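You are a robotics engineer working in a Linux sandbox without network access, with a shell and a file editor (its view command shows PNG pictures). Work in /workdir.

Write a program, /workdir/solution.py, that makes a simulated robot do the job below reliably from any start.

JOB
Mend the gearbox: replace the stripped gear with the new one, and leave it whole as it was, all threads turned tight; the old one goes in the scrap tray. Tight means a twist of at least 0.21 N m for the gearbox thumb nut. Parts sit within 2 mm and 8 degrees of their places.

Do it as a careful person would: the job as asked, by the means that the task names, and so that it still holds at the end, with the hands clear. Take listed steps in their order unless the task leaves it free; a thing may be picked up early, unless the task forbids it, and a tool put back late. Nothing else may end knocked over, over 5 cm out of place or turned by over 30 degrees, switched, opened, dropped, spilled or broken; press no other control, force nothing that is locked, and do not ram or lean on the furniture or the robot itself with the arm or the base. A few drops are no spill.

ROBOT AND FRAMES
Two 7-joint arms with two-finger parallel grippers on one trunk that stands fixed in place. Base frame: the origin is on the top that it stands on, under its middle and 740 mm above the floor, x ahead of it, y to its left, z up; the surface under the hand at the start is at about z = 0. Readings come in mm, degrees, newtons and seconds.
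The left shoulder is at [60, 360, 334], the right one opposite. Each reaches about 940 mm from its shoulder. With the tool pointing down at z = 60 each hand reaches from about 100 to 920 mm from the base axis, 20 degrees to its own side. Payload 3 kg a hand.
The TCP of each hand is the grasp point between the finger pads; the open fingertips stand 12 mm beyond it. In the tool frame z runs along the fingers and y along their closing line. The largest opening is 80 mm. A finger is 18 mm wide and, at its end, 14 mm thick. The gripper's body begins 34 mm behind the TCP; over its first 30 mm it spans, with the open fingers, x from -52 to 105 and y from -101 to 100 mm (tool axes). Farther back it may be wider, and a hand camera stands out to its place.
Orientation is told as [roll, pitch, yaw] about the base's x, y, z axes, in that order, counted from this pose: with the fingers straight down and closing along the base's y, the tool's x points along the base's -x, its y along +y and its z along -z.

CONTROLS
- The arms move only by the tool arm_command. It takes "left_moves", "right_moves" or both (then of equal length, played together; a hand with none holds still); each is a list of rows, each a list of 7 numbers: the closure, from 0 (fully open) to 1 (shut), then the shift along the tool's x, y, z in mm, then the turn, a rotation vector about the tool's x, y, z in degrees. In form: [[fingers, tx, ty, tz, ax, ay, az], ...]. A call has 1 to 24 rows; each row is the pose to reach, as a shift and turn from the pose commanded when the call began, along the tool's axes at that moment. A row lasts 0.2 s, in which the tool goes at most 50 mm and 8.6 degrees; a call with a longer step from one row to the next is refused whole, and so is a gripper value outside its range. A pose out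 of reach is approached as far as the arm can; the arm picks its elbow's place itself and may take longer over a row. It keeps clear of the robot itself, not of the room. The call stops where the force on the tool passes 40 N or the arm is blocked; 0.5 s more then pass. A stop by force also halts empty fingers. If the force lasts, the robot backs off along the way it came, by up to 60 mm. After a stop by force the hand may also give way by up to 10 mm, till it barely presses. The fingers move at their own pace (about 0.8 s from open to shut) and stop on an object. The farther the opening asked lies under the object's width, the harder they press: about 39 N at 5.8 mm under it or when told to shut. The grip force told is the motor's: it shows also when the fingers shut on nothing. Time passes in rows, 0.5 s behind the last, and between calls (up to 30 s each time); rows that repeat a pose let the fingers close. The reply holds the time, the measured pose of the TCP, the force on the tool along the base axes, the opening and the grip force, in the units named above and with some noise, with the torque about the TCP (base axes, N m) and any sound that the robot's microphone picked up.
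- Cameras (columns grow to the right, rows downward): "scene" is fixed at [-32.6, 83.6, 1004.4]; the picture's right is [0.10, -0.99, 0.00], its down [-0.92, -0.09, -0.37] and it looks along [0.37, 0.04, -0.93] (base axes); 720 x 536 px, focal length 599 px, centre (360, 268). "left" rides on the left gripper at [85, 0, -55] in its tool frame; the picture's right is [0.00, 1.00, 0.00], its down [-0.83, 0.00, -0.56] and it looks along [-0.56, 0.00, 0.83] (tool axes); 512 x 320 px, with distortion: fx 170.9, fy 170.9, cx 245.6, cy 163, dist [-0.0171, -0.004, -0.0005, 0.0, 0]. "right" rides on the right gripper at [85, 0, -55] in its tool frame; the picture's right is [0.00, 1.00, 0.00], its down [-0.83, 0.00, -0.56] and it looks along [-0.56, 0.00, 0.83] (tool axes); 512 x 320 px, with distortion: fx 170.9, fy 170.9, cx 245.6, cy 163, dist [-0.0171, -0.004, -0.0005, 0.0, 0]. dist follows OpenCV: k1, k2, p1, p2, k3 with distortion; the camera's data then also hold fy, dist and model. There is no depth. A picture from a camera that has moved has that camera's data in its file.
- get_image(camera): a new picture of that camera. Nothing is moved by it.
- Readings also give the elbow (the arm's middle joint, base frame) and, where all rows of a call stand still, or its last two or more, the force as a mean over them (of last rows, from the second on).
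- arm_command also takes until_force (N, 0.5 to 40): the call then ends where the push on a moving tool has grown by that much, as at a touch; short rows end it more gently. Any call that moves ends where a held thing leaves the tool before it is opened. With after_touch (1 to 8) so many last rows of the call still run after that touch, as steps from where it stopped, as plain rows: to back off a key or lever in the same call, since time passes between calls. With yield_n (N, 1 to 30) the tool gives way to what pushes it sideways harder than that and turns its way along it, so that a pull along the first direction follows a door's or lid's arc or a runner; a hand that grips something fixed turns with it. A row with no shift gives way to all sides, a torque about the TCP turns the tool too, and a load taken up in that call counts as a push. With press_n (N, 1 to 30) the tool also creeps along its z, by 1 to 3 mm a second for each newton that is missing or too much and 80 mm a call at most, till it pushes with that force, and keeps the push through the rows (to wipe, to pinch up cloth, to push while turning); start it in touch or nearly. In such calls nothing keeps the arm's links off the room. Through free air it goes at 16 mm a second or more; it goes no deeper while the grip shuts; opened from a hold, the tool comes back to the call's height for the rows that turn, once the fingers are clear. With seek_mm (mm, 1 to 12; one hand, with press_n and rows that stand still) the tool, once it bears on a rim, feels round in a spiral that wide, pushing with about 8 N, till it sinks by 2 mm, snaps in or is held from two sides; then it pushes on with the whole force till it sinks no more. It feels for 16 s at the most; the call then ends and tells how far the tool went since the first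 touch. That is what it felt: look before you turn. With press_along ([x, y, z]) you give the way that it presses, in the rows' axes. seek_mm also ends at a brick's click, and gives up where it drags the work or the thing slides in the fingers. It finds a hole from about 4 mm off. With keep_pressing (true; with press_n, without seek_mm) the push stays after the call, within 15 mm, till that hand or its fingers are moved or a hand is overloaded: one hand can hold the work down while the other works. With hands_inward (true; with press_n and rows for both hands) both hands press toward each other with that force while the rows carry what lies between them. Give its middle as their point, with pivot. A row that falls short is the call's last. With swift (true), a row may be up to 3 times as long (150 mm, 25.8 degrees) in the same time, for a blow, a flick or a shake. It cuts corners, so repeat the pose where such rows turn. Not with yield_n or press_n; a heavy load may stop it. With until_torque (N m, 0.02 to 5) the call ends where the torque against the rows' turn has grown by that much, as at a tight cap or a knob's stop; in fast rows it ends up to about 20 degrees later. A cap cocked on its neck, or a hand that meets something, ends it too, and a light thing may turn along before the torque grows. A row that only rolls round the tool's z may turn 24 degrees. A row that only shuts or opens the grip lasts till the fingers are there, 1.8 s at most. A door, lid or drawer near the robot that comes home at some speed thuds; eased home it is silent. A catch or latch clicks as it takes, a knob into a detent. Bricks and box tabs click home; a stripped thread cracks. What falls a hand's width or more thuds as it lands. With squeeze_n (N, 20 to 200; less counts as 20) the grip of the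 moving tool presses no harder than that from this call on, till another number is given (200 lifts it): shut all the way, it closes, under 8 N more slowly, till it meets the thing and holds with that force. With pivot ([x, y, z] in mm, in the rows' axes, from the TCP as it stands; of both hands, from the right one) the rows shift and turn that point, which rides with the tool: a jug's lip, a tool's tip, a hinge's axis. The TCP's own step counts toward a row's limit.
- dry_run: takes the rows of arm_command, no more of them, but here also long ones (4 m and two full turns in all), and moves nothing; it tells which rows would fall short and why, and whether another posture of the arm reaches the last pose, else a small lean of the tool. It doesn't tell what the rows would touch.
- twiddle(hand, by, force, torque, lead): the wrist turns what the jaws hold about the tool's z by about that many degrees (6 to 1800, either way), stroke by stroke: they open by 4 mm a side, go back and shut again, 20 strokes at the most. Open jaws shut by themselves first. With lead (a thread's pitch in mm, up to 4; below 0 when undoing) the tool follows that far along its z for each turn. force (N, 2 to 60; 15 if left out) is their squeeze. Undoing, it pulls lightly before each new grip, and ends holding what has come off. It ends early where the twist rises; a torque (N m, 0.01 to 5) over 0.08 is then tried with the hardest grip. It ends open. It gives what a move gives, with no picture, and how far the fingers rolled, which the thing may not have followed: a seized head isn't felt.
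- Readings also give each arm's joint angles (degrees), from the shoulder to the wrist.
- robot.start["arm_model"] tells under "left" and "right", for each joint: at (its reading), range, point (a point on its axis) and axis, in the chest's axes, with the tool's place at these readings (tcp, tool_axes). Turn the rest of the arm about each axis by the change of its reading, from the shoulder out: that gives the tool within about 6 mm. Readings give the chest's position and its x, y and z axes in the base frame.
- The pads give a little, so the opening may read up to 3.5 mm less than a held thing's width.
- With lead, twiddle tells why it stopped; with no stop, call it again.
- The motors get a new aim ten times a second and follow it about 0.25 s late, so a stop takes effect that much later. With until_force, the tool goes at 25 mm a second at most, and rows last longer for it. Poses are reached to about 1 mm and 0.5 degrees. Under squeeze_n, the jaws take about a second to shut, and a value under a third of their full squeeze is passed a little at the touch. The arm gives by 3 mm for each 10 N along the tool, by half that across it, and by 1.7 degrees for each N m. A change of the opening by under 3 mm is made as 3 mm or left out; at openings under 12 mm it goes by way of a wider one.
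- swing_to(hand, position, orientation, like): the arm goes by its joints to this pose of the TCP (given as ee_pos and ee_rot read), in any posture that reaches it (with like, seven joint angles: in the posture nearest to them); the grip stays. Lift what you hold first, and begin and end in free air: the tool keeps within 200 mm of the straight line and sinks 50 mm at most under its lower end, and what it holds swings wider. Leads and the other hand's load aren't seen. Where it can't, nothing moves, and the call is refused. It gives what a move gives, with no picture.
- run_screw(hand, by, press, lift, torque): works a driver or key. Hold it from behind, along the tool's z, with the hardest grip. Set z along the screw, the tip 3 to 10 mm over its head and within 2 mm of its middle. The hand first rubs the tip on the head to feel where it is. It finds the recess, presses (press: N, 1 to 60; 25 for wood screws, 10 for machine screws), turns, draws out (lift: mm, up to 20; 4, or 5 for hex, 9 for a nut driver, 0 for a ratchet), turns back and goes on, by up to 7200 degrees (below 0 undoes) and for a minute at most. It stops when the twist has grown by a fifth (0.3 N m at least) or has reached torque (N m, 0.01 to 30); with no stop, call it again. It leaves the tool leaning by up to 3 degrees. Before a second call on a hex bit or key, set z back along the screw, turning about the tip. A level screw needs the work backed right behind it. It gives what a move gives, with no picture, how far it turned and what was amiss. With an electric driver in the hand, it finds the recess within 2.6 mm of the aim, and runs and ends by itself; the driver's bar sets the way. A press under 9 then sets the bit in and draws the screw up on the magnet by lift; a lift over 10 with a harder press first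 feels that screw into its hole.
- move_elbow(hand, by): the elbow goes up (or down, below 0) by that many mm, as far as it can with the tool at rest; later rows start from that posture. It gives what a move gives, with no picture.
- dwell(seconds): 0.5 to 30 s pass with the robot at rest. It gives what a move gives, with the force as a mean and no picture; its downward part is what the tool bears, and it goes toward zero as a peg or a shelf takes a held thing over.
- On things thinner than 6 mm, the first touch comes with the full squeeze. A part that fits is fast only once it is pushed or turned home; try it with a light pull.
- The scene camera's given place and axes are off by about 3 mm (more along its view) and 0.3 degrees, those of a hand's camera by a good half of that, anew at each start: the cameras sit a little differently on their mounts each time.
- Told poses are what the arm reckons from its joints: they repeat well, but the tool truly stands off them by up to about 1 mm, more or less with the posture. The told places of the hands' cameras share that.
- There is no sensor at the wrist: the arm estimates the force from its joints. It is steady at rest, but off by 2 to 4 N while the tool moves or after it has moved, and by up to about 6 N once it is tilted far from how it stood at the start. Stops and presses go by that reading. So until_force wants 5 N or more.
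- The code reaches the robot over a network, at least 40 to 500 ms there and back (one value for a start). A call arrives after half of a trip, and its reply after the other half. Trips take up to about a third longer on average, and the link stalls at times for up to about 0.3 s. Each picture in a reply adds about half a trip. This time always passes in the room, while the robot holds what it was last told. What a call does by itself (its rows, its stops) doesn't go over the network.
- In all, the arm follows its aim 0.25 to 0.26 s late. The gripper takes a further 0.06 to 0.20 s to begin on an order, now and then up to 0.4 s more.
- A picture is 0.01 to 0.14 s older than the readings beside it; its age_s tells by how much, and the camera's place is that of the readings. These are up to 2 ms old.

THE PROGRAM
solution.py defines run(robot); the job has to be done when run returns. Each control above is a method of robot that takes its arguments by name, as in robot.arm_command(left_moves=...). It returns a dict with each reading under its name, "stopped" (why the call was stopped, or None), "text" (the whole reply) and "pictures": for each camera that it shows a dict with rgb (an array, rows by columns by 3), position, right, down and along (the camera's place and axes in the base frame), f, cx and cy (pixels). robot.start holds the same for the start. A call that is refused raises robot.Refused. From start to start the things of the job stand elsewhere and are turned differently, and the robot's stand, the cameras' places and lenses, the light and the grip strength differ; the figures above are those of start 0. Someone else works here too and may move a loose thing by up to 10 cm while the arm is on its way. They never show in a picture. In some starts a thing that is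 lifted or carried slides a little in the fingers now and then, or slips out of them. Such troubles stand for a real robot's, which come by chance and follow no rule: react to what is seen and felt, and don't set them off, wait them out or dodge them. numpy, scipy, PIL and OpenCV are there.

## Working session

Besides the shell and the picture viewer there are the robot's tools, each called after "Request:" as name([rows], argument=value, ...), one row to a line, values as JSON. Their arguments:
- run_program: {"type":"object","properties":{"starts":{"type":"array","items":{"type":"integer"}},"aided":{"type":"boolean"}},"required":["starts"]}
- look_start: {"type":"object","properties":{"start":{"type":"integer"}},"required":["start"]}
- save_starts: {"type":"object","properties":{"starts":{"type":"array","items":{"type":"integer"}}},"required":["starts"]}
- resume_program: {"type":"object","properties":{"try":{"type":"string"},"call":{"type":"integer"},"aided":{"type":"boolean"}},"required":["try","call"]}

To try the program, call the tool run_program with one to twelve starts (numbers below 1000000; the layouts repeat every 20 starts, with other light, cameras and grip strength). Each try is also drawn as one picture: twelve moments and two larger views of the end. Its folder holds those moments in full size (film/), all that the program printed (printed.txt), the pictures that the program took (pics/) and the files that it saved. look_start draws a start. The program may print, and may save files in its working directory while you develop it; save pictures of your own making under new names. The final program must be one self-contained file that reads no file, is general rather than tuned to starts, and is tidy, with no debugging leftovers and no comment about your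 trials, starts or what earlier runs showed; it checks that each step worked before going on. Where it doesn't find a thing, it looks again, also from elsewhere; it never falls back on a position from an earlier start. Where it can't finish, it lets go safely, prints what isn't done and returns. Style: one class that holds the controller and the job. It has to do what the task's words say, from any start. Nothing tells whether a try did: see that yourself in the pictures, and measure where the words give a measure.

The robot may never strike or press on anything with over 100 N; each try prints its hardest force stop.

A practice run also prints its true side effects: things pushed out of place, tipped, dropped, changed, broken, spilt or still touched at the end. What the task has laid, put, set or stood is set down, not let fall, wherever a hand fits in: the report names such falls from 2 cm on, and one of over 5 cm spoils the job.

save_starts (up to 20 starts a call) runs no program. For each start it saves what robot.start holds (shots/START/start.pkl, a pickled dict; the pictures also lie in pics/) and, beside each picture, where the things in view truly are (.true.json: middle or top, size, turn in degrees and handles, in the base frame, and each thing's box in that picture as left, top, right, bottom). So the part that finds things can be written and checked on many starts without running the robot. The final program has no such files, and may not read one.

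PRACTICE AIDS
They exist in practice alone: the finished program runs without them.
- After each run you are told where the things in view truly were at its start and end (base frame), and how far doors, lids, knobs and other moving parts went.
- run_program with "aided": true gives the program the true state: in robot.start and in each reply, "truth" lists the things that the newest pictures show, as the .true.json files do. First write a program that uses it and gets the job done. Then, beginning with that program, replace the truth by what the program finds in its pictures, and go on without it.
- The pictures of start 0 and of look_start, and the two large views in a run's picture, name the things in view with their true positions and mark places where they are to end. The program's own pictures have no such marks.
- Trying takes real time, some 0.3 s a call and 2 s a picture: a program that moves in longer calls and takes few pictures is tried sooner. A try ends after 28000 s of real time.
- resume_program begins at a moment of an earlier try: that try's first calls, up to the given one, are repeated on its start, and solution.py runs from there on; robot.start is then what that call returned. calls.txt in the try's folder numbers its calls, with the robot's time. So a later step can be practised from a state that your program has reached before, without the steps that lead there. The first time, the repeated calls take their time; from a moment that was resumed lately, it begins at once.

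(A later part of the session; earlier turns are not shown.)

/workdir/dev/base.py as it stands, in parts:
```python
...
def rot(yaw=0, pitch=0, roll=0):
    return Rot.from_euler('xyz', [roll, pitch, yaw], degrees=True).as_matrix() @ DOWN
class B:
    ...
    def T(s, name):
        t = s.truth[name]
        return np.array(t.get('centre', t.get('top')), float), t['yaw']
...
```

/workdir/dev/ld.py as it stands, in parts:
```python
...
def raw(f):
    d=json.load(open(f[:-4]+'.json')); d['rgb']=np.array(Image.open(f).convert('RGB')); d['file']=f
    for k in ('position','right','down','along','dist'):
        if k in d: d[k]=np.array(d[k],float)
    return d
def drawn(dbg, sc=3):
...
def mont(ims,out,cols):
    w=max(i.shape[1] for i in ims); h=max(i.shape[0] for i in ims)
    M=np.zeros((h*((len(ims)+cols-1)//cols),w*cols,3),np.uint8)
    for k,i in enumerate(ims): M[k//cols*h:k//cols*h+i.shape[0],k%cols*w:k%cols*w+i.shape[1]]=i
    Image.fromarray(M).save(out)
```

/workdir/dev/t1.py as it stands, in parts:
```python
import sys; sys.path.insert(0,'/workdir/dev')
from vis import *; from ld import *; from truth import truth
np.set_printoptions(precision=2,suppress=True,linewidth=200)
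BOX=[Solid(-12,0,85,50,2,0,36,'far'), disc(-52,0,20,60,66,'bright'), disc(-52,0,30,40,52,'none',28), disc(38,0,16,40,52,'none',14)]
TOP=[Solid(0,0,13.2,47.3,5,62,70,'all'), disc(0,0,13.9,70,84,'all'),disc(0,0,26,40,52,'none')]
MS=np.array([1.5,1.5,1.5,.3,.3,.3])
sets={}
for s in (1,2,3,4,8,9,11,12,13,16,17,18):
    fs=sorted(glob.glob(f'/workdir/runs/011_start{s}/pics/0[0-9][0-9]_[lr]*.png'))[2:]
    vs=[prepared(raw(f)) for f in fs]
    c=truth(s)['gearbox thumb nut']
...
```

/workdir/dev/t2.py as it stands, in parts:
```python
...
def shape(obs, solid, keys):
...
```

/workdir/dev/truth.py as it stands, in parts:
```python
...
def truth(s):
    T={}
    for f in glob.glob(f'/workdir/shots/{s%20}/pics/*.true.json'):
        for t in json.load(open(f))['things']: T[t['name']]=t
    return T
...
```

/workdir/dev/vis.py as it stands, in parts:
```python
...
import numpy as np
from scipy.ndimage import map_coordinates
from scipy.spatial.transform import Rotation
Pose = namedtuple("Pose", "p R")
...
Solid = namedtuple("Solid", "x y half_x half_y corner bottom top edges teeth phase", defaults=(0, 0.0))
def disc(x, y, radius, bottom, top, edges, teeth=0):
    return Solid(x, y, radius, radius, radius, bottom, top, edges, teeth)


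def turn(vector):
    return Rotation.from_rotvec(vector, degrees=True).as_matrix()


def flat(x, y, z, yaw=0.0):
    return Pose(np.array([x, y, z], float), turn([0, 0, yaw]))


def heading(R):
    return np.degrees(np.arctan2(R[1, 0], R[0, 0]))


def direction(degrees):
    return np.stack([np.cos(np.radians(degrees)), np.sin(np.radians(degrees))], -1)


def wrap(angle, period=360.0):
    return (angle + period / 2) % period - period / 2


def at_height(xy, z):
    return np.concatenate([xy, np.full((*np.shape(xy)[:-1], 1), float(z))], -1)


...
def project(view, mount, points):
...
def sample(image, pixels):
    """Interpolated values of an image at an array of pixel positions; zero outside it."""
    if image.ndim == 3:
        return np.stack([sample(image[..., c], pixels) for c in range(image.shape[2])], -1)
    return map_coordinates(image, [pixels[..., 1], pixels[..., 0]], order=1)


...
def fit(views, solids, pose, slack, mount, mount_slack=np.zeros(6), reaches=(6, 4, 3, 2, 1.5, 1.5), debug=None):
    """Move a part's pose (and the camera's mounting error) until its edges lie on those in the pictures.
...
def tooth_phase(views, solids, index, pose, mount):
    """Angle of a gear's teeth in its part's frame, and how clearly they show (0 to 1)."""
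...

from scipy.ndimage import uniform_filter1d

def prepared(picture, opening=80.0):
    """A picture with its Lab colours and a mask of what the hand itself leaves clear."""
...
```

```bash
cd /workdir/dev && python - <<'E'
import re,glob,numpy as np
from base import rot
from ld import raw
from scipy.spatial.transform import Rotation as Rot
np.set_printoptions(precision=2,suppress=True,linewidth=200)
a=np.radians(34.28); AT=np.array([[0,1,0],[-np.cos(a),0,-np.sin(a)],[-np.sin(a),0,np.cos(a)]])
for s in (8,1,11,3,18):
    L=[l for l in open(f'/workdir/runs/011_start{s}/printed.txt') if l.startswith('v t')]
    vs=[raw(f) for f in sorted(glob.glob(f'/workdir/runs/011_start{s}/pics/0[0-9][0-9]_[lr]*.png'))[2:]]
    for l in L:
        p,r=[np.array(eval(x)) for x in re.findall(r'\[[^\]]*\]',l)[:2]]; R=rot(r[2],r[1],r[0])
        v=min(vs,key=lambda v:np.linalg.norm(p+R@[85,0,-55]-v['position']))
        R2=np.array([v['right'],v['down'],v['along']]).T@AT
        print(s,v['file'][-13:],p,r[2],v['position']-p-R2@[85,0,-55], Rot.from_matrix(R2@R.T).as_rotvec(degrees=True))
E
```

```text
8 011_right.png [290.9  99.9 120.6] 6.3 [ 0.62 -1.12  0.54] [ 0.21 -0.   -0.  ]
8 014_right.png [263.8 128.7 120.5] 77.1 [ 1.04 -1.17  0.49] [-0.01 -0.02 -0.31]
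8 016_right.png [223.4 109.8 119.8] 156.7 [ 1.05 -1.24  0.81] [-0.01 -0.14 -0.08]
8 019_right.png [408.7 291.  129.7] 19.9 [ 0.79 -1.    1.05] [ 0.06 -0.12  0.15]
8 /027_left.png [ 325.2 -189.4  130.3] -44.9 [-0.33  0.35  0.11] [-0.22 -0.12  0.01]
8 /029_left.png [ 325.1 -190.4   60.1] -44.8 [-0.63  0.62 -0.17] [-0.03 -0.05 -0.08]
8 /031_left.png [ 398.1 -220.5   70.2] -60.1 [-0.79  0.55 -0.17] [ 0.   -0.23  0.1 ]
1 /014_left.png [347.7  19.9 120.3] 6.5 [ 0.38 -0.25  0.13] [ 0.07 -0.02 -0.01]
1 /017_left.png [327.3 -17.1 119.6] -64.2 [ 0.25 -0.02  0.09] [ 0.16 -0.01 -0.01]
1 /019_left.png [284.1  -5.1 119.4] -143.8 [ 0.56 -0.14  0.07] [ 0.02 -0.1   0.03]
1 /022_left.png [ 339.  -237.   129.2] -44.8 [0.08 0.01 0.22] [ 0.06 -0.07 -0.12]
1 /024_left.png [ 338.6 -236.9   61. ] -45.1 [ 0.33  0.24 -0.22] [ 0.16 -0.    0.  ]
1 /026_left.png [ 412.9 -264.2   69.1] -60.2 [ 0.43  0.05 -0.05] [ 0.07 -0.18  0.08]
11 011_right.png [268.7 156.4 119.8] 11.3 [-1.    0.43  0.47] [0.   0.02 0.02]
11 013_right.png [238.6 186.9 119.7] 81.4 [-1.05  0.52  0.67] [-0.13 -0.02 -0.05]
11 016_right.png [200.7 162.4 120.5] 161.2 [-0.95  0.61  0.4 ] [-0.04 -0.06 -0.01]
11 018_right.png [399.4 344.2 129.6] 19.6 [-1.16  0.34  1.03] [ 0.   -0.05 -0.01]
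11 /026_left.png [ 324.  -139.7  129.9] -45.1 [-0.12  0.26 -0.2 ] [-0.09 -0.05 -0.04]
11 /028_left.png [ 325.  -140.1   60.3] -45.0 [-0.3   0.56 -0.45] [-0.01  0.02 -0.03]
11 /030_left.png [ 397.6 -169.7   69.6] -60.0 [-0.32  0.89 -0.35] [ 0.07 -0.05 -0.01]
3 011_right.png [237.   17.9 120.6] 9.0 [-1.18  0.54  0.53] [0.05 0.16 0.09]
3 013_right.png [209.7  47.4 119.9] 79.4 [-0.76  0.83  0.32] [ 0.01  0.16 -0.07]
3 016_right.png [170.5  24.7 119.4] 159.2 [-0.84  1.06  0.86] [ 0.03 -0.01 -0.06]
3 018_right.png [319.7 210.6 129.7] 19.5 [-0.84  0.85  0.4 ] [0.07 0.14 0.08]
3 /026_left.png [ 273.6 -290.1  130.9] -45.3 [ 0.06 -0.14 -0.02] [ 0.03  0.08 -0.02]
3 /028_left.png [ 275.5 -290.3   60.2] -44.8 [-0.23  0.32  0.05] [0.13 0.11 0.03]
3 /031_left.png [ 347.6 -320.1   70.2] -60.2 [-0.14 -0.14 -0.2 ] [ 0.01  0.12 -0.05]
18 011_right.png [273.6  43.6 120.8] 5.8 [-1.44  1.37  0.47] [0.22 0.02 0.06]
18 013_right.png [245.7  74.6 119.5] 76.0 [-1.13  0.83  1.06] [ 0.04 -0.    0.13]
18 016_right.png [205.9  53.5 120. ] 156.4 [-1.06  1.2   0.62] [ 0.06 -0.09 -0.22]
18 018_right.png [382.  256.5 129.5] 19.3 [-1.26  0.86  1.08] [ 0.08 -0.1   0.14]
18 /027_left.png [ 325.2 -240.4  130.7] -44.8 [-0.14  0.13 -0.28] [-0.05 -0.12 -0.07]
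18 /029_left.png [ 324.5 -239.7   61. ] -45.3 [ 0.24  0.69 -0.41] [ 0.13 -0.03  0.02]
18 /031_left.png [ 397.9 -269.5   69.2] -60.1 [ 0.21  0.47 -0.32] [ 0.07 -0.17  0.24]
```

```bash
cd /workdir/dev && python - <<'E'
s=open('vis.py').read()
a=s.index('from scipy.ndimage import uniform_filter1d')
s=s[:a]+'''def prepared(picture, tool, rig, opening):
    """A hand camera's picture, with its Lab colours and a mask of what the hand itself leaves clear."""
    u, _, vt = np.linalg.svd(np.array([picture["right"], picture["down"], picture["along"]], float))
    view = dict(picture, axes=u @ vt)
    R = view["axes"].T @ rig.R
    view["tool"] = Pose(tool, R)
    view["position"] = tool + R @ rig.p
    rgb = cv2.GaussianBlur(view["rgb"].astype(np.float32) / 255, (0, 0), 0.6)
    view["lab"] = cv2.cvtColor(rgb, cv2.COLOR_RGB2Lab)
    clear = view["clear"] = np.zeros(rgb.shape[:2], np.float32)
    clear[5:int(project(view, np.zeros(6), tool + R @ [0, 0, -22])[1]), 5:-5] = 1
    for side in (1, -1):
        for (z0, in0, out0), (z1, in1, out1) in zip(FINGER, FINGER[1:]):
            corners = [[x, side * (opening / 2 + y), z] for x in (-11, 11) for y, z in ((in0, z0), (out0, z0), (in1, z1), (out1, z1))]
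            pixels = project(view, np.zeros(6), tool + np.array(corners) @ R.T)
            cv2.fillConvexPoly(clear, cv2.convexHull(pixels.round().astype(np.int32)), 0)
    return view


FINGER = [(13, -1, 16), (-7, -1, 19), (-26, 10, 48)]  # along the tool: z, inner and outer face
'''
s=s.replace('import map_coordinates','import map_coordinates, uniform_filter1d')
open('vis.py','w').write(s)
s=open('ld.py').read()
s+='''
from vis import *
_a=np.radians(34.28); AT=np.array([[0,1,0],[-np.cos(_a),0,-np.sin(_a)],[-np.sin(_a),0,np.cos(_a)]])
RIG=Pose(np.array([85.,0,-55]),AT)
def load(f,w=80):
    d=raw(f); R=np.array([d['right'],d['down'],d['along']]).T@AT
    return prepared(d,d['position']-R@RIG.p,RIG,w)
'''
open('ld.py','w').write(s)
E
sed -i 's/prepared(raw(f))/load(f)/; s/disc(-52,0,20,60,66,.bright.)/disc(-52,0,19,60,67,"bright")/' t1.py
cat > t4.py <<'E'
from t1 import *
ims=[]
for f,w in (('005_start0/pics/100_right',80),('005_start0/pics/073_right',25.1),('005_start0/pics/127_left',22.5),('008_start0/pics/190_right',27)):
    v=load(f'/workdir/runs/{f}.png',w); im=cv2.resize(v['rgb'],None,fx=2,fy=2); c=cv2.resize(v['clear'],None,fx=2,fy=2)>.5
    cv2.drawContours(im,cv2.findContours(c.astype(np.uint8),cv2.RETR_LIST,cv2.CHAIN_APPROX_NONE)[0],-1,(255,0,0),1); ims.append(im[300:])
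mont(ims,'/tmp/d.png',2)
E
python t4.py
```

```text
(no output)
```

View /tmp/d.png

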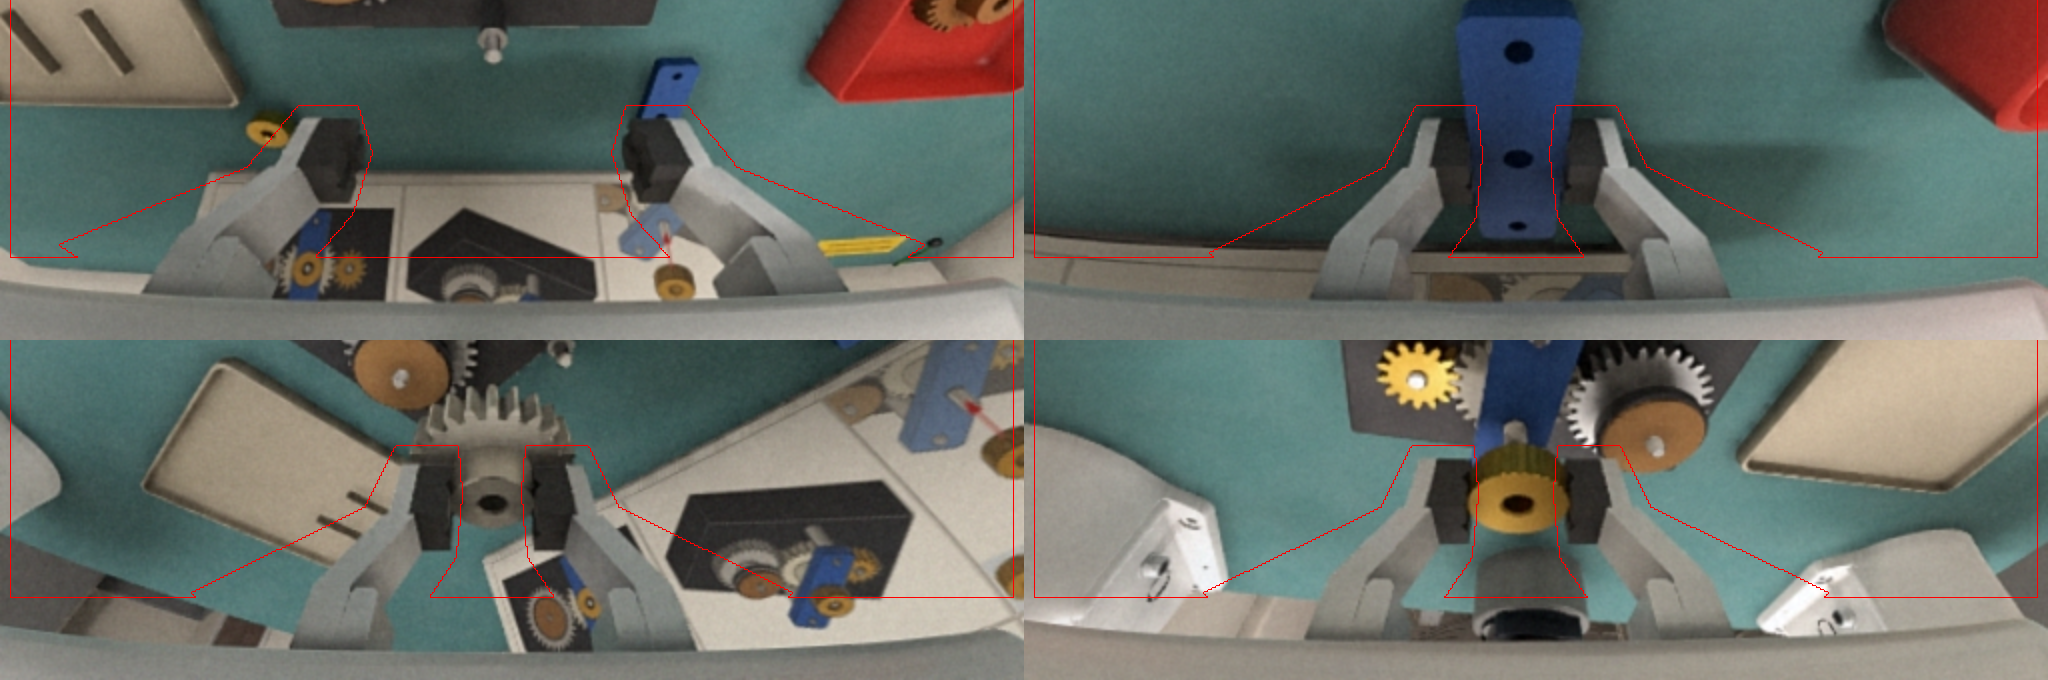

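```bash
cd /workdir/dev && sed -i 's/(-26, 10, 48)/(-26, 10, 38)/' vis.py && cat > t5.py <<'E'
from t1 import *
from t2 import shape
NUT=[disc(0,0,13.9,0,14,'all'),disc(0,0,4.3,0,14,'hole')]
BAR=[Solid(0,0,47.2,13.1,5,0,8,'all')]+[disc(x,0,r,0,8,'hole') for x,r in ((-36,3.5),(0,4.4),(36,3.5))]
GEAR=[disc(0,0,12,12,22,'all'),disc(0,0,4.3,0,22,'hole'),disc(0,0,26,0,12,'bright',24)]
mR=np.array([-1.18,-0.48,0.44,-0.37,0.28,0.01])
def inhand(f,M,w,depth,m):
    v=load(f'/workdir/runs/{f}.png',w+5); T=v['tool']; F=np.diag([-1.,1,-1])
    P=Pose(T.p+T.R@[0,0,depth],T.R@F); dbg=[]
    if M is GEAR:
        Q,_,g=fit([v],M[:2],P,[4,.5,4,0,3,0],m); ph=tooth_phase([v],M,2,Q,m); P=Pose(Q.p,Q.R@turn([0,0,ph[0]]))
        M=[*M[:2],M[2]._replace(phase=ph[0])]; P=Q
    else: ph=''
    Q,_,g=fit([v],M,P,[4,.5,4,0,8,0],m,debug=dbg)
    print(f,(Q.p-T.p)@T.R,Rotation.from_matrix((T.R@F).T@Q.R).as_rotvec(degrees=True),g,ph)
    return drawn(dbg,4),dbg,Q
if __name__=='__main__':
  ims=[]
  for f in ('004_start0/pics/018_right','004_start0/pics/027_right','004_start0/pics/032_right','005_start0/pics/045_right','005_start0/pics/055_right','008_start0/pics/184_right','008_start0/pics/190_right'): ims+=inhand(f,NUT,27,14.5,mR)[0]
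  for f in ('004_start0/pics/056_right','004_start0/pics/060_right','004_start0/pics/062_right','004_start0/pics/065_right','005_start0/pics/066_right','005_start0/pics/073_right','008_start0/pics/165_right','008_start0/pics/167_right'): ims+=inhand(f,BAR,25,11.5,mR)[0]
  for f in ('005_start0/pics/123_left','005_start0/pics/125_left','005_start0/pics/127_left','006_start0/pics/134_left'): ims+=inhand(f,GEAR,22.5,26,np.zeros(6))[0]
  for f in ('005_start0/pics/088_right','005_start0/pics/090_right'): ims+=inhand(f,GEAR,22.5,26,mR)[0]
  mont(ims,'/tmp/d.png',5)
E
python t5.py
```

```text
004_start0/pics/018_right [-0.57 -0.09 16.94] [ 0.   -1.47  0.  ] [0.98 1.  ] 
004_start0/pics/027_right [ 0.25 -0.1  16.56] [ 0.  -0.6  0. ] [1.   0.94] 
004_start0/pics/032_right [-0.21 -0.14 16.82] [ 0. -1.  0.] [1. 1.] 
005_start0/pics/045_right [-0.21  0.08 17.62] [-0.   -1.78 -0.  ] [0.93 1.  ] 
005_start0/pics/055_right [ 0.42 -0.09 16.68] [ 0.   -1.22  0.  ] [1.   0.81] 
008_start0/pics/184_right [-0.02 -0.06 15.29] [ 0.   -0.84  0.  ] [1.   0.69] 
008_start0/pics/190_right [-0.28 -0.14 15.46] [-0.   -1.06 -0.  ] [1. 1.] 
004_start0/pics/056_right [ 1.21  0.03 13.67] [ 0.   -2.26  0.  ] [0.6  0.5  0.12 0.5 ] 
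004_start0/pics/060_right [-0.42 -0.06 15.3 ] [ 0.    0.03 -0.  ] [0.91 0.   1.   0.5 ] 
004_start0/pics/062_right [-1.24 -0.05 12.86] [-0.   -5.97 -0.  ] [0.56 0.08 0.   0.42] 
004_start0/pics/065_right [ 0.22 -0.04 16.37] [-0.    0.07 -0.  ] [0.99 0.17 1.   0.42] 
005_start0/pics/066_right [ 1.14 -0.18 10.41] [ 0.   -0.02  0.  ] [0.9 0.  0.  0.5] 
005_start0/pics/073_right [ 0.79 -0.12 10.6 ] [ 0.   -0.39  0.  ] [0.97 0.08 1.   0.5 ] 
008_start0/pics/165_right [ 0.62 -0.01 12.56] [-0.   -0.14 -0.  ] [0.98 0.08 1.   0.5 ] 
008_start0/pics/167_right [ 0.32  0.02 12.8 ] [-0.   -0.15 -0.  ] [0.83 0.08 1.   0.42] 
005_start0/pics/123_left [-1.63  0.02 24.56] [ 0.   -3.95  0.  ] [0.47 0.56 0.98] (np.float64(-0.1633454306634704), np.float64(0.5517692750080357))
005_start0/pics/125_left [-1.2   0.18 24.54] [-0.   -3.43  0.  ] [0.59 0.38 0.88] (np.float64(0.2975592856839932), np.float64(0.5018433647886728))
005_start0/pics/127_left [-1.38  0.06 24.71] [-0.   -2.16  0.  ] [0.71 0.69 0.76] (np.float64(-0.23223746012188798), np.float64(0.48190216682630416))
006_start0/pics/134_left [-1.86 -0.02 24.88] [ 0.   -3.75  0.  ] [0.69 0.56 0.91] (np.float64(-0.3702578856913767), np.float64(0.5029066682600529))
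005_start0/pics/088_right [-0.36  0.23 27.52] [-0.   -0.68 -0.  ] [0.97 0.88 0.3 ] (np.float64(-1.72338232397218), np.float64(0.2822408278090431))
005_start0/pics/090_right [-0.71 -0.02 27.7 ] [-0.   -1.05 -0.  ] [0.92 1.   0.3 ] (np.float64(-1.6287467032848142), np.float64(0.4432979004497901))
```

View /tmp/d.png

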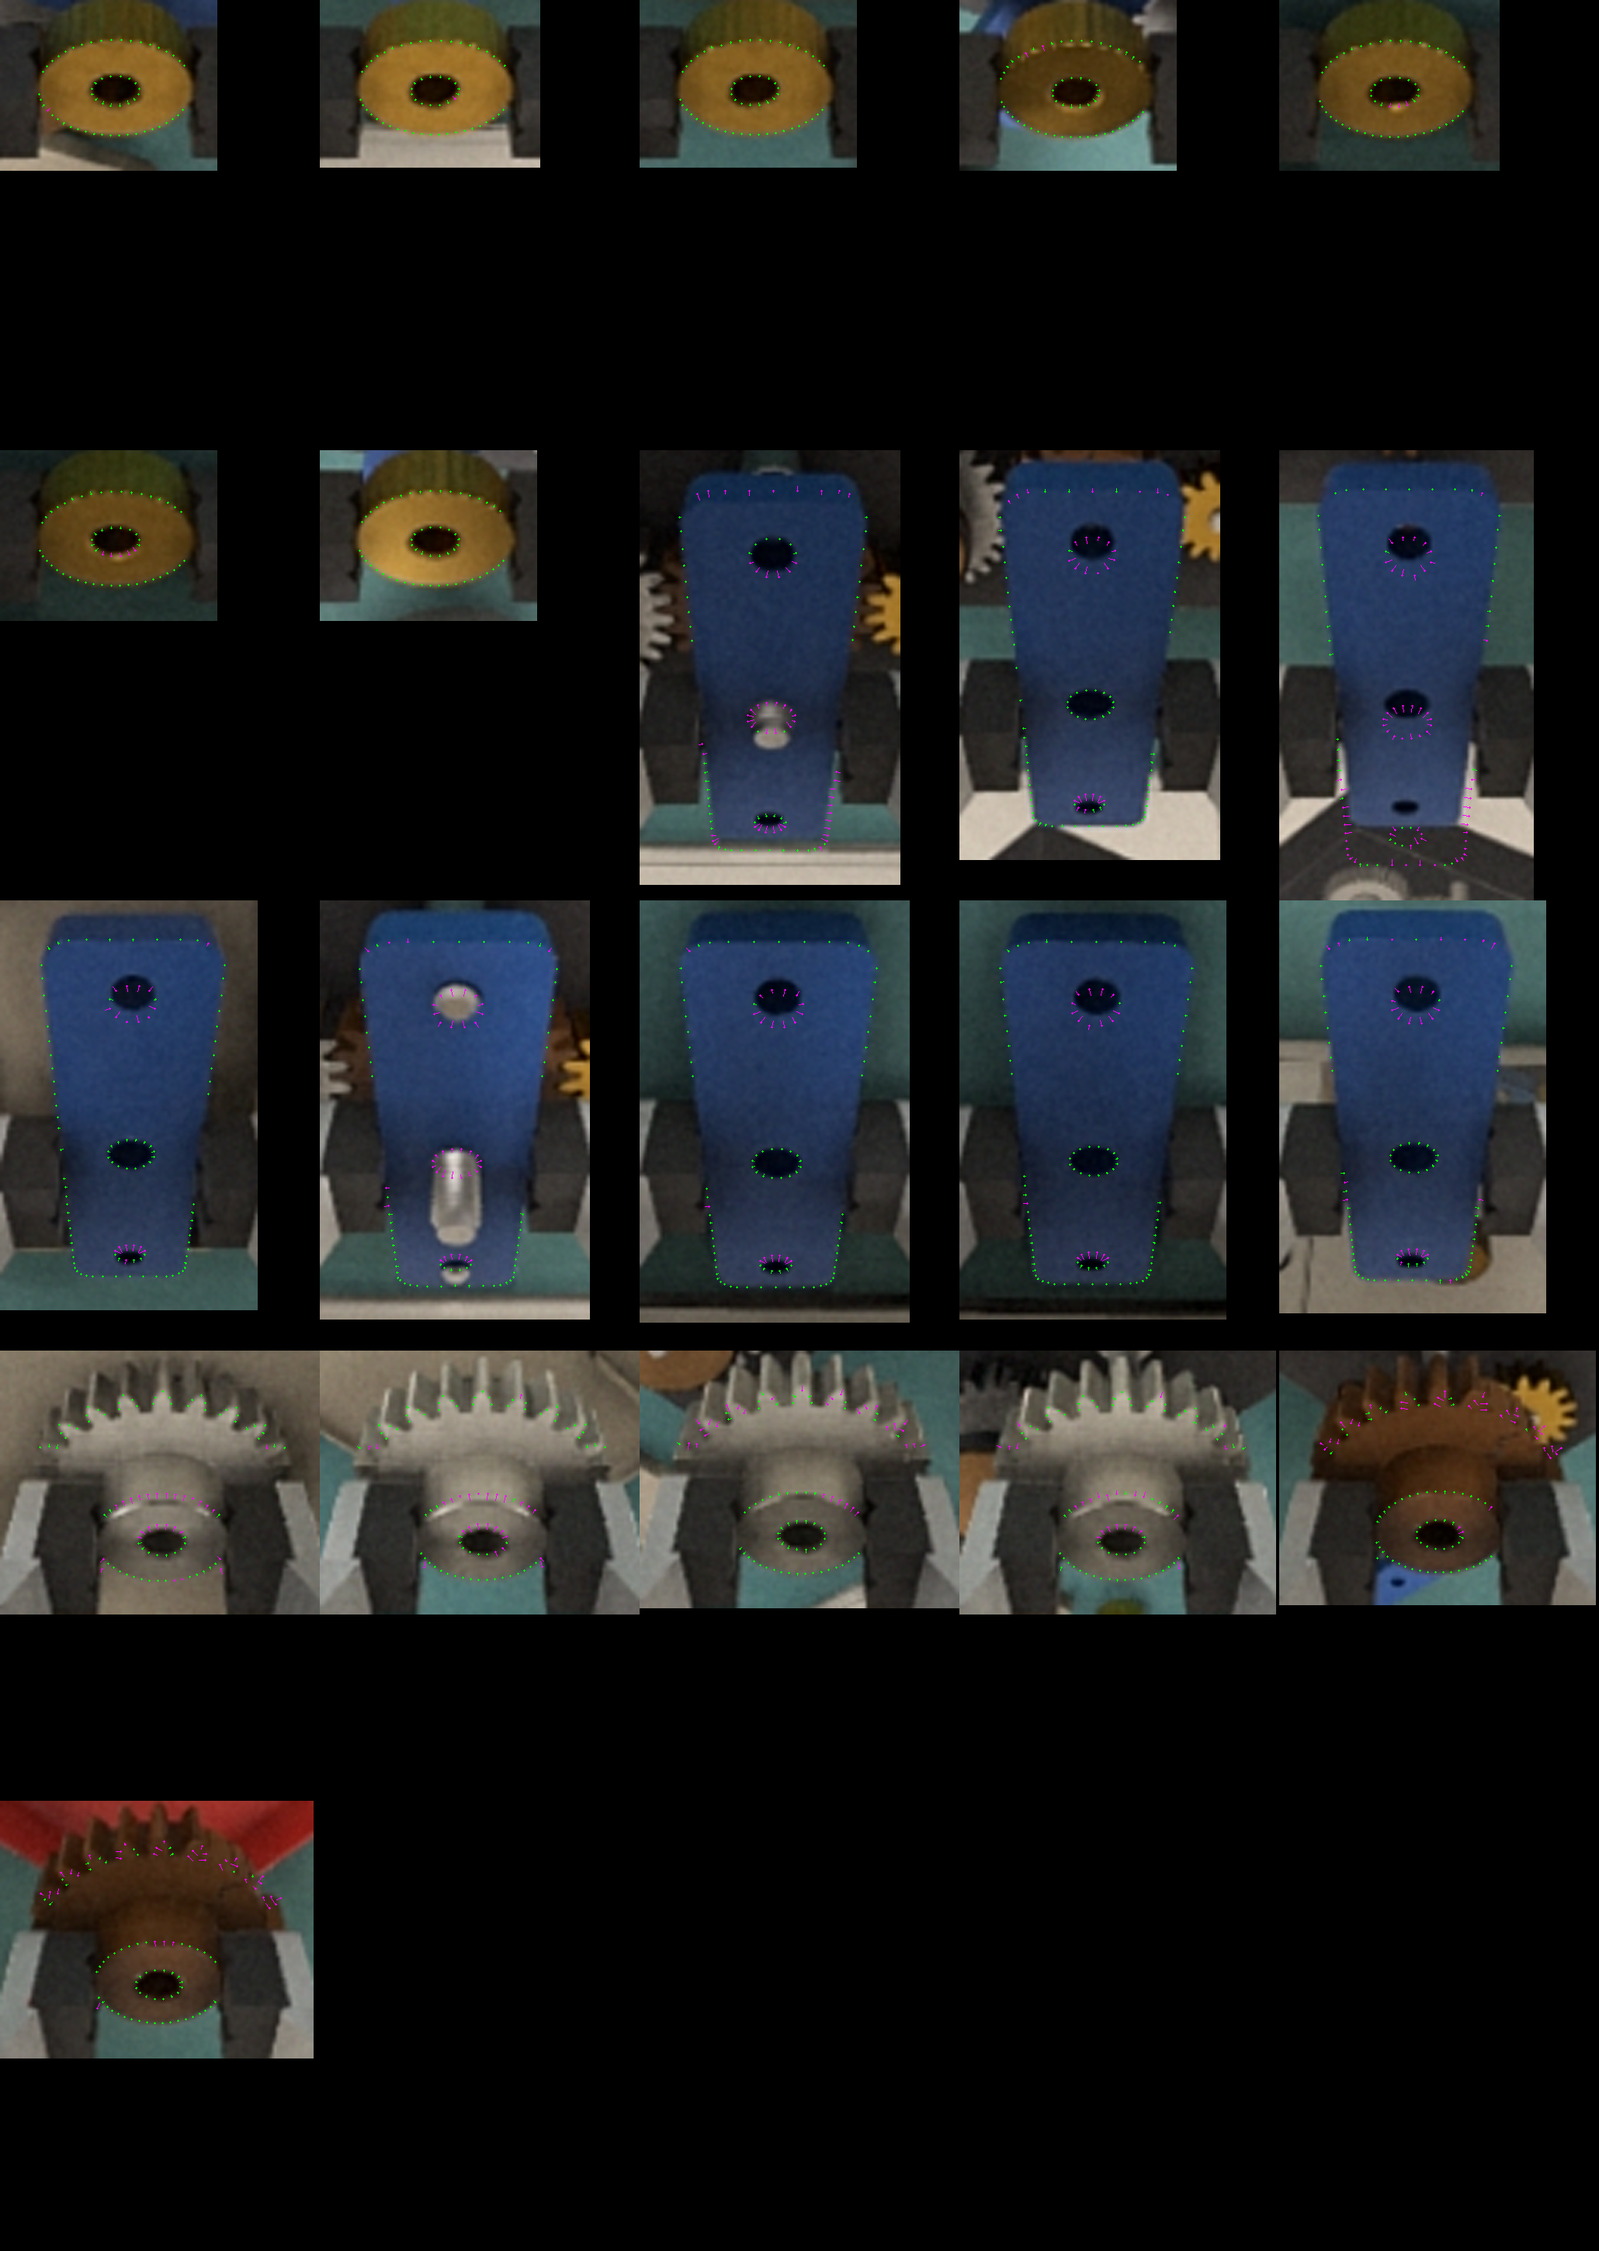

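```bash
cd /workdir/dev && cat > t6.py <<'E'
from t5 import *
B=[BOX[0],BOX[1],BOX[2],BOX[3]._replace(edges='bright',phase=12.86)]
ims=[]; obs={0:[],1:[]}
for s in (1,2,4,12,13):
    vs,P=sets[s]; Q,m,g=fit(vs,B+TOP,P,[5,5,0,0,0,3],np.zeros(6),MS)
    c=truth(s)['new gear']; G=flat(*c['centre'][:2],4,0)
    vs=[load(f) for f in sorted(glob.glob(f'/workdir/runs/011_start{s}/pics/0[0-9][0-9]_left.png'))[-3:]]
    Q,_,g=fit(vs[:2],GEAR[:2],G,[5,5,0,0,0,0],m); ph=tooth_phase(vs[:2],GEAR,2,Q,m)
    M=[*GEAR[:2],GEAR[2]._replace(phase=ph[0])]; dbg=[]
    Q2,_,g2=fit(vs,M[2:]+[M[0]._replace(edges='none')],Q,[5,5,2,0,0,3],m,reaches=(2,2,1.5,1.5))
    print(s,Q.p-G.p,g,np.array(ph),wrap(c['yaw'],15),'teeth',Q2.p-G.p,heading(Q2.R),g2,end=' single: ')
    for v in vs[:2]: print(fit([v],M,G,[5,5,0,0,0,3],m)[0].p[:2]-Q2.p[:2],end='')
    print()
    fit(vs,M,Q2,np.zeros(6),m,reaches=(2,),debug=dbg)
    for i in (0,1): obs[i]+=[(v,m,Q2,(px+n*gap[:,None])[con>.3]) for v,px,n,gap,con,j in dbg if j==i and (con>.3).any()]
    ims+=drawn(dbg,4)
for i in (0,1): shape(obs[i],GEAR[i],['r','top'])
mont(ims[:9],'/tmp/d.png',3)
BAR=[Solid(0,0,47.2,13.1,5,0,8,'all')]+[disc(x,0,r,0,8,'hole') for x,r in ((-37,3.3),(0,4.4),(37,3.3))]
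obs={i:[] for i in range(4)}
for f in ('005_start0/pics/073_right','008_start0/pics/165_right','008_start0/pics/167_right'):
    _,dbg,Q=inhand(f,BAR,25,11.5,mR)
    for v,px,n,gap,con,j in dbg: obs[j].append((v,mR,Q,(px+n*gap[:,None])[con>.3]))
shape(obs[0],BAR[0],['half_x','half_y','corner'])
for i in (1,2,3): shape(obs[i],BAR[i],['x','r'])
E
python t6.py
```

```text
1 [-0.69  0.6  -0.  ] [0.83 0.88] [1.5  0.69] 2.0 teeth [-0.26  0.46 -2.42] 0.11669556423376379 [0.99 0.  ] single: [-0.47  0.37][-0.76  0.89]
2 [-0.26  0.12 -0.  ] [0.89 1.  ] [-0.05  0.71] 0.0 teeth [ 0.16 -0.11 -2.32] 0.056221567911456514 [1. 0.] single: [-0.69  0.48][-0.74  0.73]
4 [ 0.1  -0.77 -0.  ] [0.83 0.75] [-6.03  0.59] -6.0 teeth [-0.25 -0.13 -0.52] 0.06747486469997346 [0.95 0.  ] single: [-0.12  0.32][-0.28  0.15]
12 [-0.76  0.07 -0.  ] [0.96 1.  ] [0.08 0.7 ] 0.0 teeth [-0.27 -0.2  -2.77] 0.04893797325742053 [0.98 0.  ] single: [-0.82  0.56][-0.81  0.96]
13 [-0.7  -0.75 -0.  ] [0.9  0.94] [5.01 0.68] 5.0 teeth [-0.65 -0.49 -1.52] -0.08249814767849864 [0.98 0.  ] single: [-0.75  0.12][-0.41  0.29]
{'r': np.float64(11.82), 'top': np.float64(23.64)} med 0.19
{'r': np.float64(4.01), 'top': np.float64(23.57)} med 0.18
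005_start0/pics/073_right [ 0.77 -0.12 10.61] [ 0.   -0.42  0.  ] [0.97 0.25 1.   1.  ] 
008_start0/pics/165_right [ 0.66  0.03 12.52] [-0.   -0.17 -0.  ] [0.97 0.33 1.   0.75] 
008_start0/pics/167_right [ 1.16  0.1  12.49] [ 0.   -0.65 -0.  ] [0.75 1.   0.88 0.75] 
{'half_x': np.float64(47.11), 'half_y': np.float64(13.08), 'corner': np.float64(4.58)} med 0.26
{'x': np.float64(-37.65), 'r': np.float64(3.21)} med 0.50
{'x': np.float64(0.03), 'r': np.float64(4.16)} med 0.28
{'x': np.float64(37.81), 'r': np.float64(2.93)} med 0.37
```

View /tmp/d.png

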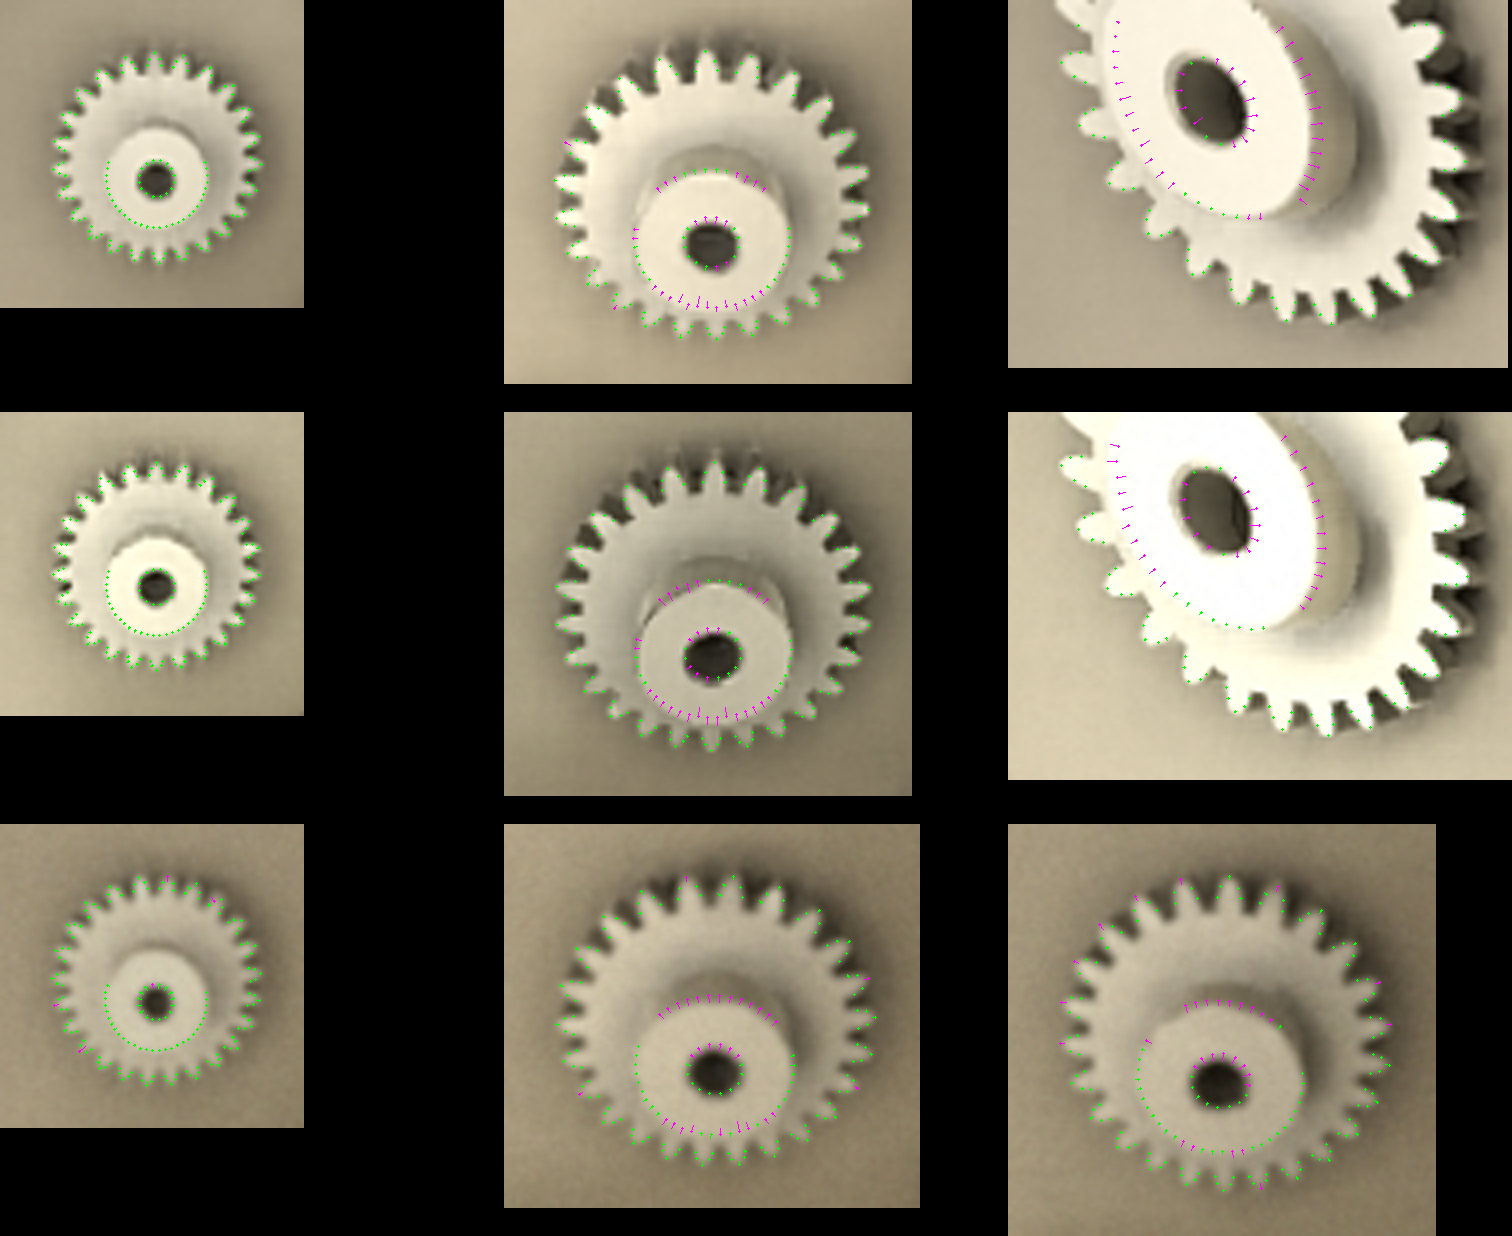

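```bash
cd /workdir/dev && cat > t7.py <<'E'
from t1 import *
for top in (49,50,51,52):
  B=[BOX[0],BOX[1],BOX[2],BOX[3]._replace(edges='bright',phase=12.86,top=top)]; G=[];D=[]
  for s,(vs,P) in sets.items():
    Q,m,g=fit(vs,B+TOP,P,[5,5,0,0,0,3],np.zeros(6),MS); G.append(g)
    M=B+[s._replace(edges='none') for s in TOP]
    D+=[np.r_[(Q1:=fit([v],M,P,[5,5,0,0,0,3],m)[0]).p[:2]-Q.p[:2],heading(Q1.R)-heading(Q.R)] for v in vs]
  print(top,np.mean(G,0),np.sqrt(np.mean(np.square(D),0)),np.abs(D).max(0))
E
python t7.py
cat > t8.py <<'E'
from t1 import *
# colours of each surface, in survey and close pictures
def col(v,P,pts):
    px=project(v,np.zeros(6),np.array(pts,float)@P.R.T+P.p); c=np.median(sample(v['rgb'].astype(np.float32),px),0)/255
    h=cv2.cvtColor(c[None,None].astype(np.float32),cv2.COLOR_RGB2HSV)[0,0]; return '%3d %.2f %.2f'%tuple(h)
ring=lambda x,y,r,z: at_height([x,y]+r*direction(np.arange(0,360,30.)),z)
print('   mat          | cork          | pinion        | nut           | bar           | body          | gear          | tray          | red           | platform')
for s,(vs,P) in sets.items():
    T=truth(s); G=flat(*T['new gear']['centre'][:2],0); S=flat(*T['scrap tray']['centre'][:2],0)
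    fs=[f for f in sorted(glob.glob(f'/workdir/runs/011_start{s}/pics/0[0-9][0-9]_[lr]*.png'))[2:]]
    for v in [v for v in map(load,fs) if v['position'][2]>380]:
        print('%2d'%s,' | '.join([col(v,P,ring(-12,0,115,0)),col(v,P,ring(-52,0,12,67)),col(v,P,ring(38,0,9,50)),col(v,P,ring(0,0,9,84)),col(v,P,np.r_[ring(0,27,4,70),ring(0,-27,4,70)]),col(v,P,np.r_[ring(45,35,6,36),ring(45,-35,6,36)]),col(v,G,ring(0,0,17,14)),col(v,G,ring(0,0,42,4)),col(v,S,ring(0,0,30,4)),col(v,P,ring(-52,0,25,50))]))
E
python t8.py
```

```text
49 [0.95 0.99 0.   0.92 0.98 0.97 0.  ] [0.08 0.11 0.07] [0.23 0.28 0.16]
50 [0.95 0.99 0.   0.99 0.98 0.97 0.  ] [0.07 0.12 0.04] [0.18 0.25 0.12]
51 [0.95 0.99 0.   0.96 0.97 0.97 0.  ] [0.1  0.14 0.09] [0.26 0.32 0.18]
52 [0.95 0.99 0.   0.74 0.97 0.97 0.  ] [0.19 0.19 0.19] [0.44 0.4  0.4 ]
   mat          | cork          | pinion        | nut           | bar           | body          | gear          | tray          | red           | platform
 1 179 0.32 0.42 |  31 0.51 0.60 |  39 0.65 0.63 |  39 0.63 0.68 | 219 0.60 0.61 | 240 0.02 0.22 |  41 0.10 0.68 |  37 0.18 0.58 |   3 0.75 0.65 |  28 0.05 0.59
 1 171 0.29 0.54 |  32 0.52 0.76 |  40 0.63 0.90 |  39 0.65 0.97 | 219 0.56 0.79 |  27 0.04 0.32 |  43 0.14 0.90 |  39 0.21 0.75 |   4 0.73 0.79 |  30 0.20 0.64
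 2 166 0.28 0.42 |  31 0.56 0.60 |  40 0.66 0.74 |  40 0.66 0.78 | 219 0.56 0.60 |  43 0.07 0.25 |  44 0.16 0.73 |  40 0.23 0.64 |   4 0.74 0.70 |  27 0.22 0.49
 2 168 0.28 0.51 |  32 0.54 0.74 |  41 0.65 0.86 |  41 0.67 0.89 | 218 0.57 0.72 |  47 0.05 0.30 |  46 0.14 0.93 |  42 0.21 0.79 |   4 0.70 0.79 |  35 0.45 0.70
 3 164 0.25 0.46 |  30 0.56 0.69 |  40 0.63 0.95 |  52 0.38 1.00 | 218 0.46 0.73 |  23 0.12 0.31 |  36 0.19 0.77 |  36 0.27 0.64 |   4 0.76 0.75 |  21 0.11 0.69
 3 162 0.27 0.51 |  31 0.56 0.76 |  59 0.23 1.00 |  57 0.01 1.00 | 218 0.46 0.96 |  28 0.11 0.44 |  39 0.19 0.86 |  39 0.28 0.70 |   4 0.73 0.82 |  34 0.07 0.88
 4 162 0.28 0.45 |  30 0.56 0.65 |  38 0.65 0.81 |  38 0.67 0.77 | 217 0.53 0.61 |  31 0.11 0.29 |  41 0.19 0.82 |  38 0.26 0.72 |   4 0.75 0.77 |  38 0.40 0.54
 4 161 0.25 0.42 |  32 0.57 0.65 |  38 0.66 0.70 |  39 0.68 0.73 | 218 0.56 0.60 |  28 0.12 0.26 |  41 0.18 0.76 |  39 0.25 0.69 |   4 0.73 0.70 |  34 0.48 0.61
 8 167 0.27 0.53 |  31 0.56 0.73 |  39 0.71 0.83 |  40 0.70 0.96 | 218 0.57 0.72 |  31 0.12 0.29 |  40 0.18 0.90 |  37 0.25 0.74 |   4 0.77 0.79 |  32 0.18 0.78
 8 166 0.26 0.44 |  31 0.55 0.62 |  39 0.66 0.77 |  47 0.53 0.87 | 220 0.51 0.66 |  22 0.10 0.26 |  39 0.17 0.81 |  36 0.24 0.68 |   4 0.76 0.60 |  30 0.07 0.77
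 9 164 0.27 0.53 |  32 0.55 0.76 |  39 0.66 0.85 |  41 0.63 0.98 | 217 0.56 0.76 |  32 0.10 0.31 |  41 0.18 0.93 |  40 0.24 0.77 |   4 0.76 0.77 |  36 0.09 0.80
 9 172 0.28 0.48 |  32 0.53 0.67 |  46 0.53 0.95 |  56 0.15 0.97 | 218 0.51 0.80 |  12 0.06 0.32 |  41 0.15 0.77 |  39 0.21 0.65 |   4 0.75 0.66 |  35 0.04 0.79
11 173 0.31 0.56 |  32 0.52 0.77 |  40 0.64 0.75 |  40 0.66 0.88 | 217 0.59 0.72 |  28 0.05 0.28 |  45 0.13 0.92 |  40 0.20 0.76 |   4 0.75 0.72 |  41 0.37 0.63
11 175 0.31 0.53 |  32 0.50 0.73 |  41 0.63 0.83 |  44 0.58 0.94 | 218 0.57 0.75 |  13 0.03 0.28 |  45 0.11 0.89 |  41 0.18 0.76 |   3 0.74 0.65 |  27 0.13 0.72
12 175 0.29 0.45 |  28 0.54 0.64 |  39 0.62 0.74 |  38 0.62 0.76 | 219 0.59 0.67 |   4 0.05 0.27 |  33 0.15 0.78 |  35 0.23 0.66 |   3 0.75 0.73 |  13 0.18 0.53
12 169 0.27 0.54 |  30 0.54 0.79 |  39 0.64 0.96 |  39 0.64 0.98 | 219 0.55 0.78 |  21 0.07 0.34 |  39 0.16 0.96 |  38 0.24 0.81 |   4 0.73 0.87 |  26 0.42 0.75
13 161 0.26 0.49 |  29 0.57 0.67 |  37 0.66 0.76 |  36 0.60 0.85 | 218 0.51 0.68 |  26 0.14 0.28 |  35 0.22 0.84 |  34 0.29 0.73 |   4 0.76 0.79 |  31 0.15 0.69
13 166 0.28 0.50 |  31 0.55 0.70 |  39 0.66 0.79 |  40 0.67 0.94 | 218 0.55 0.72 |  31 0.08 0.29 |  41 0.17 0.90 |  38 0.24 0.73 |   4 0.72 0.81 |  19 0.21 0.69
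16 182 0.33 0.46 |  30 0.50 0.63 |  38 0.63 0.65 |  39 0.65 0.69 | 220 0.62 0.61 | 289 0.04 0.22 |  32 0.10 0.79 |  34 0.17 0.66 |   3 0.75 0.60 |  33 0.10 0.48
16 185 0.37 0.50 |  32 0.46 0.63 |  42 0.60 0.67 |  42 0.61 0.76 | 219 0.64 0.71 | 217 0.08 0.26 |  73 0.04 0.84 |  50 0.10 0.70 |   2 0.71 0.59 | 221 0.04 0.67
17 167 0.28 0.46 |  30 0.55 0.68 |  37 0.65 0.67 |  38 0.65 0.74 | 218 0.55 0.64 |  26 0.10 0.26 |  37 0.19 0.73 |  37 0.26 0.65 |   4 0.77 0.75 |  30 0.16 0.71
17 159 0.27 0.39 |  30 0.58 0.58 |  38 0.69 0.63 |  38 0.68 0.71 | 218 0.56 0.56 |  31 0.16 0.23 |  36 0.21 0.73 |  36 0.29 0.57 |   5 0.78 0.60 |  29 0.21 0.55
18 172 0.31 0.43 |  32 0.51 0.55 |  40 0.65 0.69 |  42 0.61 0.81 | 218 0.56 0.64 |  35 0.03 0.24 |  48 0.14 0.67 |  44 0.21 0.58 |   4 0.76 0.63 |  18 0.28 0.57
18 172 0.29 0.51 |  32 0.53 0.70 |  47 0.57 1.00 |  59 0.29 1.00 | 218 0.52 0.89 |  13 0.02 0.35 |  47 0.14 0.87 |  43 0.22 0.74 |   4 0.74 0.75 |  38 0.03 0.92
```

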